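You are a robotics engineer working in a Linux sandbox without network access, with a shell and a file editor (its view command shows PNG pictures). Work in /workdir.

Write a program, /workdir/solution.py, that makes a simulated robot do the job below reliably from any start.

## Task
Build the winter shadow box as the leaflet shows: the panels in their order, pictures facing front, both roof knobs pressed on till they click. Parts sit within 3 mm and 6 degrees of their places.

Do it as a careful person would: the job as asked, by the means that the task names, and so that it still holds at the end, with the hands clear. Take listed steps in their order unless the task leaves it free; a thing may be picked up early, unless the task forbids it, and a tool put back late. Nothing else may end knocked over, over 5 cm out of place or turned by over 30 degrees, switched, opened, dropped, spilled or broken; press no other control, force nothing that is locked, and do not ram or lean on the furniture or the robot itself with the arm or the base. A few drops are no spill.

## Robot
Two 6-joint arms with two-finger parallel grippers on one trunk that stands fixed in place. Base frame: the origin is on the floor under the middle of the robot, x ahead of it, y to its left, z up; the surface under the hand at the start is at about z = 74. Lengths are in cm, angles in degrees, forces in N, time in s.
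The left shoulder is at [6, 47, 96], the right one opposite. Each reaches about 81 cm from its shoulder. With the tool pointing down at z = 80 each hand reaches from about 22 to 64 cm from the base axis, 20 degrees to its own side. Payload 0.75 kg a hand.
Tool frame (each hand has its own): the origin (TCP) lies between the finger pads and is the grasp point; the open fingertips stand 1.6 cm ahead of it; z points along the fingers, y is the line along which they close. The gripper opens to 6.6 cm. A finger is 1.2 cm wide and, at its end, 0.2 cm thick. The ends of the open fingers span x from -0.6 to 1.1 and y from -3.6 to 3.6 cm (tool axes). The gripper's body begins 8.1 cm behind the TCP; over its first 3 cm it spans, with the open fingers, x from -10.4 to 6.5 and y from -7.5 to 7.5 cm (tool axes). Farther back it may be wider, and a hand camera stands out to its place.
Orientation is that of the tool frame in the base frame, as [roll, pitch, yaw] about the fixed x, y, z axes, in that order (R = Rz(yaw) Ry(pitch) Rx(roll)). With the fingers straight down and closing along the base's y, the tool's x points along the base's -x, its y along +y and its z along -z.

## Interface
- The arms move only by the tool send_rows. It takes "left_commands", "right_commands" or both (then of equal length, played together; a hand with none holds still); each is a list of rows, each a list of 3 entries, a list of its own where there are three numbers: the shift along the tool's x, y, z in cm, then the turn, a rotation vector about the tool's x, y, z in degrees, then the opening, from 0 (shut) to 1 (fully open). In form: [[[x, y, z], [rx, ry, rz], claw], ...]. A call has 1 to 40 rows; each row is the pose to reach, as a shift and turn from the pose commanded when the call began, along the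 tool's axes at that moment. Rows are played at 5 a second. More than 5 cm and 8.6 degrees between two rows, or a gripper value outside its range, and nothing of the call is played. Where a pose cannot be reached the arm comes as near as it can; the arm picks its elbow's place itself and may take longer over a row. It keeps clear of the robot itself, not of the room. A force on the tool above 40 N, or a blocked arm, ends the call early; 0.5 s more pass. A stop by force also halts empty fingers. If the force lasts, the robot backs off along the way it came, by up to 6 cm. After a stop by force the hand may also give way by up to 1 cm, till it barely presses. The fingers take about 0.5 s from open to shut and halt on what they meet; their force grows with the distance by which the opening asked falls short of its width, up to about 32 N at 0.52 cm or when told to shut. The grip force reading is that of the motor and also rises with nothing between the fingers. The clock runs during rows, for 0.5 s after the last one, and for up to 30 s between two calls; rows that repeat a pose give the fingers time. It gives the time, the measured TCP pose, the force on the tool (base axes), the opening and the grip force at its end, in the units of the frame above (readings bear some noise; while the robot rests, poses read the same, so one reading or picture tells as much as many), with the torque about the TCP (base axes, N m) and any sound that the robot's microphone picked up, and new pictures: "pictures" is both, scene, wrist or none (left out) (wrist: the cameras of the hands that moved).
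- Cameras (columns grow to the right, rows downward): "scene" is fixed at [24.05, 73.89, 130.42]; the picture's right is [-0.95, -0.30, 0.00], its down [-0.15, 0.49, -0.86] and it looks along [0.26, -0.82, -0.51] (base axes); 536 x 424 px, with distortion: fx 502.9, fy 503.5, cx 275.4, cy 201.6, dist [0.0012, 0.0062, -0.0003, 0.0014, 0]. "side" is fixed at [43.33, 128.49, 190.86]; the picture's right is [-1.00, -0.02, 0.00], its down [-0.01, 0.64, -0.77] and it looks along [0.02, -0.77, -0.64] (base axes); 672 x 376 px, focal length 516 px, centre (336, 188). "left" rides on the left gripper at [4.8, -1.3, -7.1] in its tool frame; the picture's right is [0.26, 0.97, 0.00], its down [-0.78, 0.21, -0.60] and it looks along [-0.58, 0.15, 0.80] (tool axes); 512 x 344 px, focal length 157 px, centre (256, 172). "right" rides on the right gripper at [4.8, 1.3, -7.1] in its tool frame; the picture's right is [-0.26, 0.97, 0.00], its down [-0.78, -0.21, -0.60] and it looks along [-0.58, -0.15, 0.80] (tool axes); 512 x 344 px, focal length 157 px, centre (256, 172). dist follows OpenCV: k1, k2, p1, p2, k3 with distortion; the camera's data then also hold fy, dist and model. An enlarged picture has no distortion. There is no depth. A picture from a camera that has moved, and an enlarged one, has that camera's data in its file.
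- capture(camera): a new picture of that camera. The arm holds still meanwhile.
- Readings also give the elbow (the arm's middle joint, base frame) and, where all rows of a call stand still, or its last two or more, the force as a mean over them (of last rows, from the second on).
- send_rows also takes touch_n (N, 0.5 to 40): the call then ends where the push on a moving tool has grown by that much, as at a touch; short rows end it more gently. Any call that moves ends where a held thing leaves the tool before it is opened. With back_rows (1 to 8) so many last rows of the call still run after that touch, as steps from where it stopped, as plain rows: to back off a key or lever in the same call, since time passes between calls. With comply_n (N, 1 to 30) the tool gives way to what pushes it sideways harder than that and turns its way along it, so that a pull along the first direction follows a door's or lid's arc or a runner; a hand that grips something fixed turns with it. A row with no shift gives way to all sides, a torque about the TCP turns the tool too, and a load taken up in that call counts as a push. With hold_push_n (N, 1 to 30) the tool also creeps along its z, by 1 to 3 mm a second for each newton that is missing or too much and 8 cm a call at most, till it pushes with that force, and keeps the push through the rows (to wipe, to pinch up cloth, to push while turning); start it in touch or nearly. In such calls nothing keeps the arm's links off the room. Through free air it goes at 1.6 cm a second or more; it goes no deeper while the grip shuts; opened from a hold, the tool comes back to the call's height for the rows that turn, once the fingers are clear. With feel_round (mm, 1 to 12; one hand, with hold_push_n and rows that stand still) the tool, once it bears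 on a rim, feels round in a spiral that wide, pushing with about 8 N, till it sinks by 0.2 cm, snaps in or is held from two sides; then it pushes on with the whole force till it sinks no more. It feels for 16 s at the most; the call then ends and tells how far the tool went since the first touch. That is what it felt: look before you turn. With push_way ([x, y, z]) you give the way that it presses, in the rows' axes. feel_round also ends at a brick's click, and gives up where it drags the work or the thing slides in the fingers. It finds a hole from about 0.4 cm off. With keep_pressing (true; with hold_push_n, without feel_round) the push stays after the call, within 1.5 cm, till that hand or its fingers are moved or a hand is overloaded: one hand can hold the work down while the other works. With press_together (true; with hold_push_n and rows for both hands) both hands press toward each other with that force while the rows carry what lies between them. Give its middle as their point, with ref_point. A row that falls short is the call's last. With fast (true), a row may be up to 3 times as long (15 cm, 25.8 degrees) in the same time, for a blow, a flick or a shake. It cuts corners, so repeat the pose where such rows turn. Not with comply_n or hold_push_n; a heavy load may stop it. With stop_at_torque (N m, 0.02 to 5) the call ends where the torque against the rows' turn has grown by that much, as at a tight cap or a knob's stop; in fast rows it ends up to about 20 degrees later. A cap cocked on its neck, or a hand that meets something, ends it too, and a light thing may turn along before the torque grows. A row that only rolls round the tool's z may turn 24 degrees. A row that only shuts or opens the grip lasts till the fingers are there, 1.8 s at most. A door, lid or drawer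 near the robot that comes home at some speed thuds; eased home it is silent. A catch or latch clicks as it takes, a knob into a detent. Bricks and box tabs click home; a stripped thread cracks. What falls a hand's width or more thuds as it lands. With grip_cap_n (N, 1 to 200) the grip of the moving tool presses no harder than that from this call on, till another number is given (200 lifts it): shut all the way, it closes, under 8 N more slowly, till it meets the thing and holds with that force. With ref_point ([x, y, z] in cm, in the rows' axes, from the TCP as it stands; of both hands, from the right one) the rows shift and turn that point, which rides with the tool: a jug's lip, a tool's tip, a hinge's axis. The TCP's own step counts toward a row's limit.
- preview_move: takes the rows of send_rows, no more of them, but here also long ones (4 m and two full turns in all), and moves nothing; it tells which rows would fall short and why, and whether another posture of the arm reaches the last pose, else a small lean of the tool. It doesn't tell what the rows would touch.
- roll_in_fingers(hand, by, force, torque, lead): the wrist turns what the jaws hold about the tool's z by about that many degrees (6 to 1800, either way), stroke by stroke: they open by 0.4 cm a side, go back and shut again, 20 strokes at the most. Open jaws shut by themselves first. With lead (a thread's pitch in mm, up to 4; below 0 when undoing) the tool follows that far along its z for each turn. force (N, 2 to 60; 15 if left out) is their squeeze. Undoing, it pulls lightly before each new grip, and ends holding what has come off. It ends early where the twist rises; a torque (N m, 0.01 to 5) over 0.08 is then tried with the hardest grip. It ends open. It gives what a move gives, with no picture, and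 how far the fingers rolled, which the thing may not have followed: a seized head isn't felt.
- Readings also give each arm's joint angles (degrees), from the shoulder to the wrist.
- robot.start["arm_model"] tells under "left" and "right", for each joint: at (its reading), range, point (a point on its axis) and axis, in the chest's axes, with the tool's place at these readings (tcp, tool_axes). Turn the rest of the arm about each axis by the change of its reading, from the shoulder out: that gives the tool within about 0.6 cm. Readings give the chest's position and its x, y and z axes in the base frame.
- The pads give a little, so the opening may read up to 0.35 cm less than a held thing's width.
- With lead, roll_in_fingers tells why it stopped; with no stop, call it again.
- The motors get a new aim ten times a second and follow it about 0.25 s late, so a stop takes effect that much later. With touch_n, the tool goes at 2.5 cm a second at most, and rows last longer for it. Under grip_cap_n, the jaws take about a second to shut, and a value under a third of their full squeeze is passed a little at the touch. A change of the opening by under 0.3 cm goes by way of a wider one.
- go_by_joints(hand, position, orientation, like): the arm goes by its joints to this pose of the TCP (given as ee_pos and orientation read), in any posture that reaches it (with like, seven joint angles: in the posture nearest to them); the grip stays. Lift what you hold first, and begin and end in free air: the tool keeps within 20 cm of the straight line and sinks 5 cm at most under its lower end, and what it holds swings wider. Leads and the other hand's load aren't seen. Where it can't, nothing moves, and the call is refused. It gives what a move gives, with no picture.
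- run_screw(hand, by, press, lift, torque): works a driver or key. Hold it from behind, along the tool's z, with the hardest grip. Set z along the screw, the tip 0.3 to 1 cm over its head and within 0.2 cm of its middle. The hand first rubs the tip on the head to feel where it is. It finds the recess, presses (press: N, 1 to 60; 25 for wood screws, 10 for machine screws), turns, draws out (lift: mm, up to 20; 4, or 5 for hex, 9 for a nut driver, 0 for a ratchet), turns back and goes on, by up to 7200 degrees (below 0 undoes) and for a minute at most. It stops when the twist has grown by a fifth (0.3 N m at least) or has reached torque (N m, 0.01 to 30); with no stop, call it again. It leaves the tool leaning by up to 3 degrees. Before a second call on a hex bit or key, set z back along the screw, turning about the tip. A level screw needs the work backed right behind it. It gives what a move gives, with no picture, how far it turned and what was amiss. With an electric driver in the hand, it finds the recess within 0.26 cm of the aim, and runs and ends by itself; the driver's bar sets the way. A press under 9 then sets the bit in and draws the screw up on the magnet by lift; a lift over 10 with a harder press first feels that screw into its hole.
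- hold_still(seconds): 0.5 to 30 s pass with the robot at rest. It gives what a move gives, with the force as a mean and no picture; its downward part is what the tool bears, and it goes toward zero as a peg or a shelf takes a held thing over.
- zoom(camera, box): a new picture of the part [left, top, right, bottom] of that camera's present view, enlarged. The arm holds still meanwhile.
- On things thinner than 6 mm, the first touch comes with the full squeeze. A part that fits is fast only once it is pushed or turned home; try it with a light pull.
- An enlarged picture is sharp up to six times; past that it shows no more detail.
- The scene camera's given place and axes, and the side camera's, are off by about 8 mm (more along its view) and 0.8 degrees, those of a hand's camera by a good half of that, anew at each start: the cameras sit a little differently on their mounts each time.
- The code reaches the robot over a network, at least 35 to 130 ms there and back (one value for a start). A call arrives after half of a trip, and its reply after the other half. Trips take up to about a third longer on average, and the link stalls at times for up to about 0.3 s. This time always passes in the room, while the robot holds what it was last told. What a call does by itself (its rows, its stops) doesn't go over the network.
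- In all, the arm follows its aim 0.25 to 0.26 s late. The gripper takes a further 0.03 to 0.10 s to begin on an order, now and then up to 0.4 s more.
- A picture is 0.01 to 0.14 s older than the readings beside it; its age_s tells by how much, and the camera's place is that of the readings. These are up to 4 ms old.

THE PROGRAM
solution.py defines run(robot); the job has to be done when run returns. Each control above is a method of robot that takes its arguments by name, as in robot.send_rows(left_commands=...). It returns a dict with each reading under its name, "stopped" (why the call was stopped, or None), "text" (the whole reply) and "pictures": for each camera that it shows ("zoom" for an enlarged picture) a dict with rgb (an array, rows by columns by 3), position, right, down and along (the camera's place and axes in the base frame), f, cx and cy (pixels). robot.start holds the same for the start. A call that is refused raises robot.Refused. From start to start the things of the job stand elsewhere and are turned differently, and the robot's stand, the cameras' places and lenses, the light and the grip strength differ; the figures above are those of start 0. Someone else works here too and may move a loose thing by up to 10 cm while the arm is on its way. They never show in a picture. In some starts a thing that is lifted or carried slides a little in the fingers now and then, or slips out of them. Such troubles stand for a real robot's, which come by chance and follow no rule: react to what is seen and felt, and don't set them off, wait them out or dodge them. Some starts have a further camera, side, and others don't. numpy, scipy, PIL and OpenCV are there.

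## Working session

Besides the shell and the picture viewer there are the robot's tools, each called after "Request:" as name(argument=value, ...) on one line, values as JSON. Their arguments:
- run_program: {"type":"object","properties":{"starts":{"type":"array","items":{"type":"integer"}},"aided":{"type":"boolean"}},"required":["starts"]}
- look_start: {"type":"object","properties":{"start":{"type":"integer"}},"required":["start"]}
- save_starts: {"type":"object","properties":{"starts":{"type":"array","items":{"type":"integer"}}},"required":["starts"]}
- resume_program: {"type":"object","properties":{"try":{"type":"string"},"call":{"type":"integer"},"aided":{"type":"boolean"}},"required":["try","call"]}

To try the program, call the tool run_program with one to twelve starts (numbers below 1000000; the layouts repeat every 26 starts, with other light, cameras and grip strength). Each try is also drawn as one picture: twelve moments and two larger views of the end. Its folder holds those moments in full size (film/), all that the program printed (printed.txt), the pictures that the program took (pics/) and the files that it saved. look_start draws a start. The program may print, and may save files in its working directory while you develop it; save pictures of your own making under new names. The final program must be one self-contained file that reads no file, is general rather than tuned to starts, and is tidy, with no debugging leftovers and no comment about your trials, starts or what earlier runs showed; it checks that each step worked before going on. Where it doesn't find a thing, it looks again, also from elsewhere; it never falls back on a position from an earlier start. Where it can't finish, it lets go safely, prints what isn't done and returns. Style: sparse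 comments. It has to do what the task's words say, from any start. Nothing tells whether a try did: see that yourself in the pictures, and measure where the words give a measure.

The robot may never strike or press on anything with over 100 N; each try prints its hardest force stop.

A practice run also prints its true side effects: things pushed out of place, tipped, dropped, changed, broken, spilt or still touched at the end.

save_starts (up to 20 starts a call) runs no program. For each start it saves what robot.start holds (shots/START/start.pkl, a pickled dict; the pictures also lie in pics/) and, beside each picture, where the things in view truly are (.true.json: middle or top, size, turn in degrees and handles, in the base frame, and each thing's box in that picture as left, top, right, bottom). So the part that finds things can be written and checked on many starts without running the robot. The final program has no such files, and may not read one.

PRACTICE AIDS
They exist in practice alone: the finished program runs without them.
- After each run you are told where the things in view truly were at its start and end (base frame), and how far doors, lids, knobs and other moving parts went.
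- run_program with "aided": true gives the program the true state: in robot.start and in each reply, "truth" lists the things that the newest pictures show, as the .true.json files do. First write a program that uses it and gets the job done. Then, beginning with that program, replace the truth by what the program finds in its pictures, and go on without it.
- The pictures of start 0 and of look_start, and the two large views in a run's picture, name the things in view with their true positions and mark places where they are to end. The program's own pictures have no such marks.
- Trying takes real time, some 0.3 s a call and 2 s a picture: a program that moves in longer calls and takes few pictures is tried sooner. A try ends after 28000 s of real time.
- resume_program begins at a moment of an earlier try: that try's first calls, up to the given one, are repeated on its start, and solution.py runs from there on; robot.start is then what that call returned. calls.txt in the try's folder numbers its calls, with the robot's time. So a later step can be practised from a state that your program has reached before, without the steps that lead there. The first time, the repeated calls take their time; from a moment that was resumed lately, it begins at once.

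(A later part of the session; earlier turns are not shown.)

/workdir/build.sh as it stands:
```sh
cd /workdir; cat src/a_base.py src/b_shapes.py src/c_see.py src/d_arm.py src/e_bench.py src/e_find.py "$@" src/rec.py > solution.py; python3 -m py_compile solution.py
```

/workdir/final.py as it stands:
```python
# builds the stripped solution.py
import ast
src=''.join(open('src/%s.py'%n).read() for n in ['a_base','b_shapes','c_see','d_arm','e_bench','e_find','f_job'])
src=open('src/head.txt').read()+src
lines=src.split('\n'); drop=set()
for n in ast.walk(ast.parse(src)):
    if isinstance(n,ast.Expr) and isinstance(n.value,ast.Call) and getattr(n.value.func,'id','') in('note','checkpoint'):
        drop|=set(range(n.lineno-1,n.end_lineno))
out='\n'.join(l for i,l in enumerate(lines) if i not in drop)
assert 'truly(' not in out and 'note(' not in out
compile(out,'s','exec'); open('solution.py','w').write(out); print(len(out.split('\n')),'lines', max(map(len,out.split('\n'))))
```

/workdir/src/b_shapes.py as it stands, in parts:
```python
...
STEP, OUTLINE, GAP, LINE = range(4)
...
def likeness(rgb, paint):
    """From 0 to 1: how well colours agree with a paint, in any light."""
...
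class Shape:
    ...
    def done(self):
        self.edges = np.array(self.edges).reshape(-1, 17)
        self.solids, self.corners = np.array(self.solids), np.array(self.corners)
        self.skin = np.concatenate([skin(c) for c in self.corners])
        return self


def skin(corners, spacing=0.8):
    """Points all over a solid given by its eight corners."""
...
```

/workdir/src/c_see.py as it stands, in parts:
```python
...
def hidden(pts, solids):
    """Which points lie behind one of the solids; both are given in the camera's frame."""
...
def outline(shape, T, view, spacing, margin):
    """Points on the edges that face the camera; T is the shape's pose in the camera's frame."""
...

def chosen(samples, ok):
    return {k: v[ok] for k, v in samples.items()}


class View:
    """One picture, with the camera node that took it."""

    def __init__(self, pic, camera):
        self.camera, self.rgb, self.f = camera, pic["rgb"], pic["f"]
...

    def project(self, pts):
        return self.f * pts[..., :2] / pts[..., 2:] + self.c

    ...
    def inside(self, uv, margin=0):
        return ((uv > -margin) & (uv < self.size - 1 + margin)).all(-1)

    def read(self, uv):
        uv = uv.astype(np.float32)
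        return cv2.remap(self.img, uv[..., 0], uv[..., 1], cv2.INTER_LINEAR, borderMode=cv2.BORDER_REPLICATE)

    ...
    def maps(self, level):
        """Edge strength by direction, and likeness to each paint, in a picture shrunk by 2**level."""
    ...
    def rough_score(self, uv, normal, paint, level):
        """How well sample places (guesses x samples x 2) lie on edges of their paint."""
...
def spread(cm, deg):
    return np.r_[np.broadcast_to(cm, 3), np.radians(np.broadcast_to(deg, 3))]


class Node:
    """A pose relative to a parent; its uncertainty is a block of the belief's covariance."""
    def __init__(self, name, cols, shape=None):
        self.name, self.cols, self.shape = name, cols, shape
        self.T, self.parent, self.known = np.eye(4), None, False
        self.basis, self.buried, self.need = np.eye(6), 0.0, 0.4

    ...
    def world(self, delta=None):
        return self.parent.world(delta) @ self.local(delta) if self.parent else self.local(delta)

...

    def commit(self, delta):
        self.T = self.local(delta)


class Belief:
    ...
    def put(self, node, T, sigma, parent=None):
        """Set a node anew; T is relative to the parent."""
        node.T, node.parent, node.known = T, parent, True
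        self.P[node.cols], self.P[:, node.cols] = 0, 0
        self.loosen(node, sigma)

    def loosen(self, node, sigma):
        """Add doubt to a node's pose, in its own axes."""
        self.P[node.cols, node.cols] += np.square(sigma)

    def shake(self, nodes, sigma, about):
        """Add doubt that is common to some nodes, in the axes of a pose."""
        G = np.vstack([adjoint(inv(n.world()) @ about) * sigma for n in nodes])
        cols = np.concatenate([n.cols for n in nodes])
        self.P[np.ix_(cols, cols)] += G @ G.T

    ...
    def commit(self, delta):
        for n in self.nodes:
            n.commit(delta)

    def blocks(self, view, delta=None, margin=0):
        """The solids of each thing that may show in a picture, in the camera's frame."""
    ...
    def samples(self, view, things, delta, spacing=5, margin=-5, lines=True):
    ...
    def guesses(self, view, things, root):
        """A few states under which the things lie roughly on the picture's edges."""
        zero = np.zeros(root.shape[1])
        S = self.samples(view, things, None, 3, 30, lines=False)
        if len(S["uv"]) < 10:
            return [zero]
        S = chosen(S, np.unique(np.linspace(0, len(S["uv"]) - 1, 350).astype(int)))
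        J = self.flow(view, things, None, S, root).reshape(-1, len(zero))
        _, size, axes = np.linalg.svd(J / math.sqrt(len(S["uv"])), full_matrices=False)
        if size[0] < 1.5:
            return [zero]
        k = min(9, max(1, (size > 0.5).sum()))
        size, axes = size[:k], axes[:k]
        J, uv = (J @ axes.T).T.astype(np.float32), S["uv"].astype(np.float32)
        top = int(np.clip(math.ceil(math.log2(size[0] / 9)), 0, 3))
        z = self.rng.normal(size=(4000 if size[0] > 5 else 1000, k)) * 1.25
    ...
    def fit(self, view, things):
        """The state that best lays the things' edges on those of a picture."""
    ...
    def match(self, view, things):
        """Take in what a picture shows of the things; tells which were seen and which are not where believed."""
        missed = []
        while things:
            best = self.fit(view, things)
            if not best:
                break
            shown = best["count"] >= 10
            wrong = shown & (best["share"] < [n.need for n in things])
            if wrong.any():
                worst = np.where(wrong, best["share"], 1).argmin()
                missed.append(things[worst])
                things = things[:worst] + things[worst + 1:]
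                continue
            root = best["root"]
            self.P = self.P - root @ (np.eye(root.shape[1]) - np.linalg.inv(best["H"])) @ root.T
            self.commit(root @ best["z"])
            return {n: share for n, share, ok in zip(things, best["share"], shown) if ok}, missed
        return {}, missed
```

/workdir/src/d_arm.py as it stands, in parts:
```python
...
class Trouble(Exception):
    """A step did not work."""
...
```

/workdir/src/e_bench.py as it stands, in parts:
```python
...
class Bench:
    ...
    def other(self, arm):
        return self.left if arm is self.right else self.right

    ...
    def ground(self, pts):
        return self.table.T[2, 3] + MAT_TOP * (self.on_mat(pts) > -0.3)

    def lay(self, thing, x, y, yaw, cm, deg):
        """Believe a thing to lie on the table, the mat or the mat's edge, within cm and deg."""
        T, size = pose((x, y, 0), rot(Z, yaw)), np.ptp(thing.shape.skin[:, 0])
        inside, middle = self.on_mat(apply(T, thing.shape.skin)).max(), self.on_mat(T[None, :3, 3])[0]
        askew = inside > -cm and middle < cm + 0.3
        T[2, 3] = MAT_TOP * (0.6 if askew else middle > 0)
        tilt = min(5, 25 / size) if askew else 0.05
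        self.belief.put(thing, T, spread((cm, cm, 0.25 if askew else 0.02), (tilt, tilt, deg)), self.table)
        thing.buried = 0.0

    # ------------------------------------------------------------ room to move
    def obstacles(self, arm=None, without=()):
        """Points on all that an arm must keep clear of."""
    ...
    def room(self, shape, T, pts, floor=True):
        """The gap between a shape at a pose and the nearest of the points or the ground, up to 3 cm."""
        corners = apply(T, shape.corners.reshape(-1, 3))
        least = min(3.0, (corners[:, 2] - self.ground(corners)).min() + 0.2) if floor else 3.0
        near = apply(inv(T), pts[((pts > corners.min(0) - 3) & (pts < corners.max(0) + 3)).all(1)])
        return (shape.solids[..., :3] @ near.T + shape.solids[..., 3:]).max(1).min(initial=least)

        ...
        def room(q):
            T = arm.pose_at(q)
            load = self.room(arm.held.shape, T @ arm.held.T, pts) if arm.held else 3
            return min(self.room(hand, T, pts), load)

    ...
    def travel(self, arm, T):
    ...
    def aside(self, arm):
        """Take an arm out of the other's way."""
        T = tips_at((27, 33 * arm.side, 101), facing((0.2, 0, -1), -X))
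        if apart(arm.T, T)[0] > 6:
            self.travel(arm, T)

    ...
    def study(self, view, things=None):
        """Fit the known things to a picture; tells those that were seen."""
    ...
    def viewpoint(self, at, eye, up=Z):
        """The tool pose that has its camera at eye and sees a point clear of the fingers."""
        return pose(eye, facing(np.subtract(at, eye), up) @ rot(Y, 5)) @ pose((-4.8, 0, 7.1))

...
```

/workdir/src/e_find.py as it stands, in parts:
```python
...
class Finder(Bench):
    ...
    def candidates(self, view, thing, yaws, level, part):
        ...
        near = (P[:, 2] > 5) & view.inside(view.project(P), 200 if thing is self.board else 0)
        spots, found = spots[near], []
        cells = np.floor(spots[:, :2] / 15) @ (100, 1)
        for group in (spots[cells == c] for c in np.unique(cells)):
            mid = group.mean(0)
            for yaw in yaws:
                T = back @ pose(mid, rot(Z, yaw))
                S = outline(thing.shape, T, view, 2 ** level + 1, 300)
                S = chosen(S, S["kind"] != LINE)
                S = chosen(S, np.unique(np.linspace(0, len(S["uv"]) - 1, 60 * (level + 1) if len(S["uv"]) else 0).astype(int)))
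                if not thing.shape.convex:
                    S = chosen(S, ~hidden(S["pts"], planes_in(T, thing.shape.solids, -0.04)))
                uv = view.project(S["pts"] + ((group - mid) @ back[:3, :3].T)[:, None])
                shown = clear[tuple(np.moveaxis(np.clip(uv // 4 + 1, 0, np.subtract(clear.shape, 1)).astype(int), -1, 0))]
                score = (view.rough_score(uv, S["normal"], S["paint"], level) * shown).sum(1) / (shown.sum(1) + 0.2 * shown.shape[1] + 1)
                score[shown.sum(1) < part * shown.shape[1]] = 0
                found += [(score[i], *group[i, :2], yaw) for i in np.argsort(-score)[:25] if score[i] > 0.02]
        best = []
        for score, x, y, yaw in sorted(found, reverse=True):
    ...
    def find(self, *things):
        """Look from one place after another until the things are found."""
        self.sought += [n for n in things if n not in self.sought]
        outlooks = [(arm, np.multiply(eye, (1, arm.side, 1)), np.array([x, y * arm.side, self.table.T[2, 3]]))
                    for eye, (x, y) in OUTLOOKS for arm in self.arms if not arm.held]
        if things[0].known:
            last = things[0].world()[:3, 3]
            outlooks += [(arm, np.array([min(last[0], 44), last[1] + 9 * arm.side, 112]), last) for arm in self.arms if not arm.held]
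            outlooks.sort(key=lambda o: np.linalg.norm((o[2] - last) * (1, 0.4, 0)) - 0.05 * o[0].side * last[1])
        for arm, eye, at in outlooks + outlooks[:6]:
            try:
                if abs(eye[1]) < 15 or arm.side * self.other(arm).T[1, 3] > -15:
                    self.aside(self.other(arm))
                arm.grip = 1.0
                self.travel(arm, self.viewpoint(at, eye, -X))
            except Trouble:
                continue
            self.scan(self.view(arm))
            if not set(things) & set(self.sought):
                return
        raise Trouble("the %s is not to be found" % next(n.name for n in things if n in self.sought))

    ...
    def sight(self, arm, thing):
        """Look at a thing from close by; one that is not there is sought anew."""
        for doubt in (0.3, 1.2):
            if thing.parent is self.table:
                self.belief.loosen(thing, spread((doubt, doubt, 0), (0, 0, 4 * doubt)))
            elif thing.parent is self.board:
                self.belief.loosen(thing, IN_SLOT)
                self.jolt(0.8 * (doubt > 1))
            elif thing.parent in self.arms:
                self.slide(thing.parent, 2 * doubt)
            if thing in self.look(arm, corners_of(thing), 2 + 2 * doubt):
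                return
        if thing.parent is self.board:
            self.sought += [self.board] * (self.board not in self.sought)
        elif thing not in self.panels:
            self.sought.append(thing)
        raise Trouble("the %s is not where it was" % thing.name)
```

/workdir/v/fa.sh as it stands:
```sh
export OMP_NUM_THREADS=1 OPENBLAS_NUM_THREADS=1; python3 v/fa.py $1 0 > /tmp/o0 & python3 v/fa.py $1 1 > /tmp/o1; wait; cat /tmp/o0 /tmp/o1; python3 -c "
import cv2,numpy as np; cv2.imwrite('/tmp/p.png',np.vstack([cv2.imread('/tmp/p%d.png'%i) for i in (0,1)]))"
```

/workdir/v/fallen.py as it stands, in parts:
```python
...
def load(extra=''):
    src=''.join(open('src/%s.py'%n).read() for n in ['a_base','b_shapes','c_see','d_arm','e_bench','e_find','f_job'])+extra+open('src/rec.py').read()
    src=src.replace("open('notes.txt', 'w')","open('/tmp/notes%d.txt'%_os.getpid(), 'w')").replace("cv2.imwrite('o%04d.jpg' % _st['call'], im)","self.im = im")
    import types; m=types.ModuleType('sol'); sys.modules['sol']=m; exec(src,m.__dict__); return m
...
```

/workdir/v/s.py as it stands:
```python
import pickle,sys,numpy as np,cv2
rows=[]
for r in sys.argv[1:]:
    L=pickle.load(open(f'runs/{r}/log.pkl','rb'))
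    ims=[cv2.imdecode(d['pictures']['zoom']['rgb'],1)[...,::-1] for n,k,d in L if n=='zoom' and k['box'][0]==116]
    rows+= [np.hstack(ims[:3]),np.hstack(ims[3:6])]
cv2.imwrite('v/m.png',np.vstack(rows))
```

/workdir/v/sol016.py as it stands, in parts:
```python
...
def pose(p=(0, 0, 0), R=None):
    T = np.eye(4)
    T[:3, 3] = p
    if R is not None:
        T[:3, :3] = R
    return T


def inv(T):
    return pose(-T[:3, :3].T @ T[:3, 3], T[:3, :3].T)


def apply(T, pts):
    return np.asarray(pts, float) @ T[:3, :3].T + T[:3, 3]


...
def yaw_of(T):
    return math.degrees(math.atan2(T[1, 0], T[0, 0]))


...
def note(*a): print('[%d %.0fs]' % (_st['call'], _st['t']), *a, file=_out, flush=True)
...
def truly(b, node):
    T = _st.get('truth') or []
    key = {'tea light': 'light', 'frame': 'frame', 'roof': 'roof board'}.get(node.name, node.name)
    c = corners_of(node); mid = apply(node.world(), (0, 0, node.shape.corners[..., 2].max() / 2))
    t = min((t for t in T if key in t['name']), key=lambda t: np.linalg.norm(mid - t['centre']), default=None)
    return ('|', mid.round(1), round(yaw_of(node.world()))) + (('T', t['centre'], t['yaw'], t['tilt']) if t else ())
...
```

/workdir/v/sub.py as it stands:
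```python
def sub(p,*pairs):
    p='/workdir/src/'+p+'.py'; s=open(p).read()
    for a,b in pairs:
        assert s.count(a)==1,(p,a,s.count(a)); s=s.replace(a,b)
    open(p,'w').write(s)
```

View /tmp/p.png

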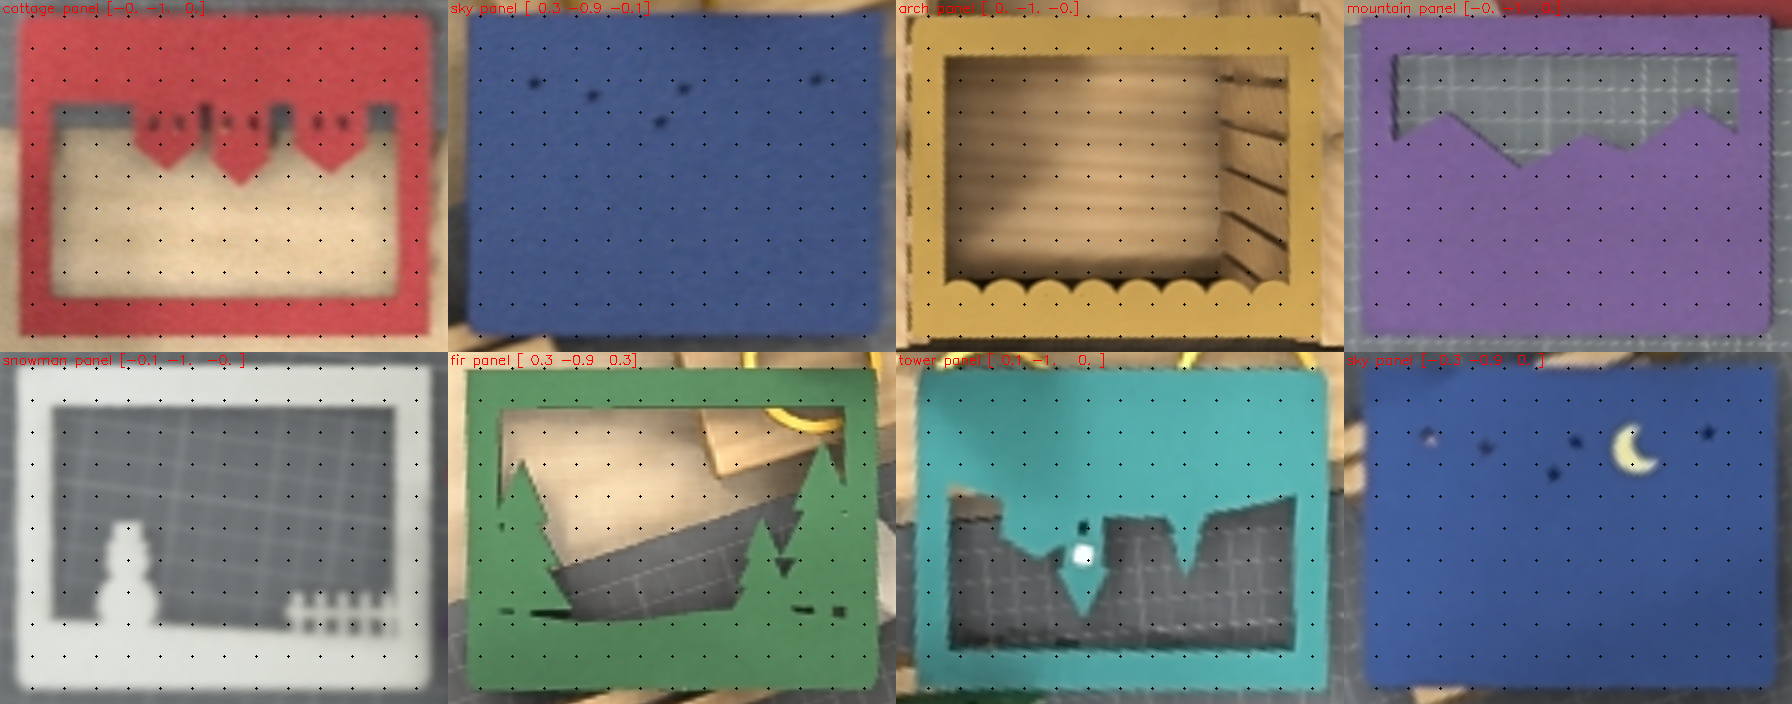

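```bash
cd /workdir
cat > src/e_fall.py <<'EOF'


# ---------------------------------------------------------------- finding what has fallen

def marks(panel):
    """Points on a panel's faces that lack its paint and so tell its top from its foot: the window's end, or the moon."""
    if "sky" in panel.name:
        return np.array([(1.7, -0.2, z) for z in (7.2, 7.5, 7.8)])
    return np.array([(x, y, 1.6 if "arch" in panel.name else 8.3) for x in range(-4, 5) for y in (-0.2, 0.2)])


class Seeker(Finder):

    def likely_spots(self, thing, views, near, level, tree):
        """Points near a place, within touch of something, round which two pictures show the thing's paint."""
        size, painted = thing.shape.size, 0
        spots = self.belief.rng.uniform((-20, -20, 0.2), (20, 20, 18), (800000 // 4 ** level, 3)) + (*near[:2], self.table.T[2, 3])
        for view in views:
            P = apply(inv(view.camera.world()), spots)
            width = int(1.4 * size * view.f / np.median(P[:, 2]) / 2 ** level) + 1
            paint, uv = cv2.blur(view.maps(level)[1][thing.shape.paint], (width, width)), view.project(P)
            u, v = np.clip(uv / 2 ** level + 1, 0, np.subtract(paint.shape[::-1], 1)).astype(int).T
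            painted = painted + view.inside(uv) * (paint[v, u] > 0.3 / size ** 0.8)
        spots = spots[painted >= 2]
        return spots[np.minimum(tree.query(spots, distance_upper_bound=size)[0], spots[:, 2] - self.ground(spots)) < size]

    def tumbles(self, thing, views, last, level, sway):
        """The poses, swayed by about so many degrees from its last one, in which a thing best fits the pictures' edges."""
        shape, pitch, rng, pts = thing.shape, 0.27 * 2 ** level, self.belief.rng, self.obstacles(None, [thing])
        tree, keys = spatial.cKDTree(pts), np.array([(0, 0, 0), 2 * shape.middle, shape.size * X * (level > 0)])

        def scored(R, spots):
            score = 0
            for view in views:
                back = inv(view.camera.world())
                S = thinned(outline(shape, back @ pose(spots[0] - R @ shape.middle, R), view, 2 ** level + 1, 400), 40)
                uv = view.project(np.float32(S["pts"]) + np.float32((spots - spots[0]) @ back[:3, :3].T)[:, None])
                score = score + view.rough_score(uv, S["normal"], S["paint"], level).sum(1)
            return score.max(), pose(spots[score.argmax()] - R @ shape.middle, R)

        def leading(found, count):
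            best = []
            for score, T in sorted(found, key=lambda f: -f[0]):
                if (len(best) < count and all(np.abs(apply(T - B, keys)).max() > 2 * pitch for _, B in best)
                        and tree.query(apply(T, shape.middle))[0] > 0.55 * (level == 0) and self.room(shape, T, pts) > -1.5):
                    best.append((score, T))
            return best

        spots = self.likely_spots(thing, views, last[:3, 3], level, tree)
        angles = rng.normal((yaw_of(last), 0, 0), sway, (400 + 550 * level, 3))
        found = [scored(R, rng.choice(spots, 700)) for R in Rotation.from_euler("ZYX", angles, degrees=True).as_matrix() if len(spots)]
        for count, cm in ((60, 1.3 * pitch), (25, 0.8 * pitch), (12, 0.5 * pitch)):
            found = leading(found, count)
            found += [scored(T[:3, :3] @ cv2.Rodrigues(rng.normal(0, cm / shape.size, 3))[0], rng.normal(apply(T, shape.middle), cm, (80, 3)))
                      for _, T in found for _ in range(10)]
        return [T for _, T in leading(found, 6)]

    def drop_at(self, thing, T, cm, deg):
        """Believe a thing to lie in any position, within cm and deg."""
        self.belief.put(thing, inv(self.table.T) @ T, 0, self.table)
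        self.belief.shake([thing], spread(cm, deg), T @ pose(thing.shape.middle))
        thing.buried, thing.fallen = 0.0, True

    def right_way_up(self, panel, views, last):
        """Of the four poses in which a panel has the same outline, the true one. It tips over, but hardly spins round."""
        def support(T):
            self.drop_at(panel, T, 0.3, 2)
            total = 0.3 * T[2, 2]
            for view in views:
                pts = apply(inv(view.camera.world()) @ T, marks(panel))
                pts = pts[view.inside(view.project(pts)) & ~hidden(pts, np.concatenate(list(self.belief.blocks(view).values())))]
                if len(pts):
                    total += (0.4 - likeness(view.read(view.project(pts)[None])[0], panel.shape.paint)).sum()
            note("    support", T[:3, 2], total)
            return total

        middle = pose(panel.shape.middle)
        flips = [panel.world() @ middle @ pose(R=np.diag([a, a * b, b])) @ inv(middle) for a in (1, -1) for b in (1, -1)]
        return max((T for T in flips if T[:3, 0] @ last[:3, 0] >= 0), key=support)

    def spot(self, arm, thing, views, last):
        """Search some pictures for a thing in any position near its last pose; tells whether it is there."""
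        level, sway = (2, (35, 25, 70)) if thing in self.panels else (2, (90, 15, 15)) if thing is self.roof else (0, (180, 0, 70))
        guesses, options = self.tumbles(thing, views, last, level, sway), []
        if guesses:
            views = views + [self.view(arm, apply(guesses[0], thing.shape.skin), 1.5).still()]
        for T in guesses:
            self.drop_at(thing, T, 0.15 * 2 ** level + 0.15, 5 if level else 15)
            fits = []
            for view in views * 2:
                self.belief.loosen(thing, spread(0.08, 0.3))
                fits.append(self.belief.fit(view, [thing]))
                if fits[-1]:
                    self.belief.accept(fits[-1])
            fits, T = [f for f in fits[len(views):] if f], thing.world()
            shares, gap = [f["share"][0] for f in fits], self.room(thing.shape, T, self.obstacles(None, [thing]))
            note("    tumble", thing.name, apply(T, thing.shape.middle), T[:3, 2], np.array(shares), round(gap, 1), round(sum(f["merit"] for f in fits)))
            if len(fits) > 2 and min(shares) > 0.5 and np.mean(shares) > 0.68 and -0.9 < gap < 1.3:
                options.append((sum(f["merit"] for f in fits) + 2 * T[2, 2], T))
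        if options:
            T = max(options, key=lambda o: o[0])[1]
            self.drop_at(thing, T, 0.3, 2)
            self.drop_at(thing, self.right_way_up(thing, views, last) if thing in self.panels else T, 0.3, 2 if level else 6)
            self.sought.remove(thing)
            note("spotted", thing.name, thing.T[:3, 2], truly(self, thing))
        thing.known = bool(options)
        return thing.known

    def seek(self, thing):
        """Find a thing that has fallen or been moved: in any position near its last place, or else standing anywhere."""
        if thing.parent:
            last, views = thing.world(), []
            thing.known, (x, y) = False, last[:2, 3]
            at, arms = (np.clip(x, 26, 70), y, self.table.T[2, 3] + 3), sorted(self.arms, key=lambda arm: -arm.side * y)
            for i, dx, dy, z in ((0, -3, 5, 116), (0, 5, 20, 108), (1, -3, 16, 112), (0, -12, 14, 106), (1, 8, 12, 110), (0, 12, 4, 113)):
                arm = arms[i]
                with contextlib.suppress(Trouble):
                    self.aside(self.other(arm))
                    arm.grip = 1.0
                    self.travel(arm, self.viewpoint(at, (np.clip(x + dx, 28, 45), y + dy * arm.side, z), -X))
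                    view = self.view(arm)
                    self.study(view)
                    views.append(view.still())
                    if len(views) > 1 and self.spot(arm, thing, views[-3:], last):
                        return
            self.drop_at(thing, last, 1, 5)
            thing.known = False
        if thing in self.panels:
            raise Trouble("the %s is not to be found" % thing.name)
        self.find(thing)
EOF
python3 - <<'EOF'
exec(open('v/sub.py').read())
sub('c_see',("""def chosen(samples, ok):
    return {k: v[ok] for k, v in samples.items()}
""","""def chosen(samples, ok):
    return {k: v[ok] for k, v in samples.items()}


def thinned(samples, most):
    count = len(samples["uv"])
    return chosen(samples, np.unique(np.linspace(0, count - 1, min(most, count)).round().astype(int)))
"""),
("""        S = chosen(S, np.unique(np.linspace(0, len(S["uv"]) - 1, 350).astype(int)))
""","""        S = thinned(S, 350)
"""),
("""    def project(self, pts):""","""    def still(self):
        \"\"\"Keep the picture for later, when its camera has moved on.\"\"\"
        T, self.camera = self.camera.world(), Node(self.camera.name, np.zeros(0, int))
        self.camera.T, self.camera.basis = T, np.zeros((6, 0))
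        return self

    def project(self, pts):"""),
("self.basis, self.buried, self.need = np.eye(6), 0.0, 0.4","self.basis, self.buried, self.fallen, self.need = np.eye(6), 0.0, False, 0.4"),
("""    def commit(self, delta):
        for n in self.nodes:
            n.commit(delta)
""","""    def accept(self, fit):
        root = fit["root"]
        self.P = self.P - root @ (np.eye(root.shape[1]) - np.linalg.inv(fit["H"])) @ root.T
        for n in self.nodes:
            n.commit(root @ fit["z"])
"""),
("""            root = best["root"]
            self.P = self.P - root @ (np.eye(root.shape[1]) - np.linalg.inv(best["H"])) @ root.T
            self.commit(root @ best["z"])
""","""            self.accept(best)
"""))
sub('e_find',("""                S = chosen(S, S["kind"] != LINE)
                S = chosen(S, np.unique(np.linspace(0, len(S["uv"]) - 1, 60 * (level + 1) if len(S["uv"]) else 0).astype(int)))
""","""                S = thinned(chosen(S, S["kind"] != LINE), 60 * (level + 1))
"""),
("""            if thing.parent is self.table:
                self.belief.loosen(thing, spread((doubt, doubt, 0), (0, 0, 4 * doubt)))
""","""            if thing.parent is self.table:
                self.belief.loosen(thing, spread(doubt / 2, 4 * doubt) if thing.fallen else spread((doubt, doubt, 0), (0, 0, 4 * doubt)))
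"""),
("""        if thing.parent is self.board:
            self.sought += [self.board] * (self.board not in self.sought)
        elif thing not in self.panels:
            self.sought.append(thing)
""","""        if thing.parent not in self.arms:
            self.sought.append(self.board if thing.parent is self.board and self.board not in self.sought else thing)
"""))
sub('b_shapes',("""        self.skin = np.concatenate([skin(c) for c in self.corners])
""","""        self.skin = np.concatenate([skin(c) for c in self.corners])
        lo, hi = self.skin.min(0), self.skin.max(0)
        self.middle, self.size, self.paint = (lo + hi) / 2, np.linalg.norm(hi - lo) / 2, int(self.edges[0, 15])
"""))
sub('e_bench',("        thing.buried = 0.0\n","        thing.buried, thing.fallen = 0.0, False\n"))
EOF
sed -i 's#src/e_find.py "#src/e_find.py src/e_fall.py "#' build.sh; sed -i "s/'e_find','f_job'/'e_find','e_fall','f_job'/" final.py v/fallen.py; grep -n "self.commit\|belief.commit" src/*.py
```

```text
(no output)
```

```bash
cd /workdir && ls && wc -l src/*.py && cat build.sh && cat final.py && cat dryall.sh
```

```text
__pycache__
bak
build.sh
dev.py
dryall.sh
fake.py
final.py
geo.py
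mont.py
nn.sh
pics
rd.py
replay.py
runs
shots
solution.py
src
st.sh
start0
t1.py
t10.py
t11.py
t12.py
t13.py
t14.py
t15.py
t16.py
t17.py
t18.py
t2.py
t3.py
t4.py
t5.py
t6.py
t7.py
t8.py
t9.py
tab.py
tf.py
v
    72 src/a_base.py
   221 src/b_shapes.py
   346 src/c_see.py
   225 src/d_arm.py
   195 src/e_bench.py
   130 src/e_fall.py
   174 src/e_find.py
   685 src/f_job.py
    66 src/rec.py
    21 src/x_drop.py
    40 src/x_exp2.py
    33 src/x_exp3.py
    27 src/x_explore.py
    65 src/x_fall.py
    11 src/x_survey.py
    18 src/x_truth.py
  2329 total
cd /workdir; cat src/a_base.py src/b_shapes.py src/c_see.py src/d_arm.py src/e_bench.py src/e_find.py src/e_fall.py "$@" src/rec.py > solution.py; python3 -m py_compile solution.py
# builds the stripped solution.py
import ast
src=''.join(open('src/%s.py'%n).read() for n in ['a_base','b_shapes','c_see','d_arm','e_bench','e_find','e_fall','f_job'])
src=open('src/head.txt').read()+src
lines=src.split('\n'); drop=set()
for n in ast.walk(ast.parse(src)):
    if isinstance(n,ast.Expr) and isinstance(n.value,ast.Call) and getattr(n.value.func,'id','') in('note','checkpoint'):
        drop|=set(range(n.lineno-1,n.end_lineno))
out='\n'.join(l for i,l in enumerate(lines) if i not in drop)
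assert 'truly(' not in out and 'note(' not in out
compile(out,'s','exec'); open('solution.py','w').write(out); print(len(out.split('\n')),'lines', max(map(len,out.split('\n'))))
seq 0 25 | xargs -P2 -I{} sh -c 'python3 fake.py {} TROUBLE > /tmp/dry{}.out 2>&1; echo {} $(grep -v -E "^cpu|is built" /tmp/dry{}.out | tail -6 | cut -c1-90) $(grep -o "choose [a-z ]* (.[a-z]*., np.float64([0-9.]*)" /tmp/dry{}/notes.txt | sed "s/.*(//; s/)//" | sort -n | tail -1)' | tr '\n' ';'
```

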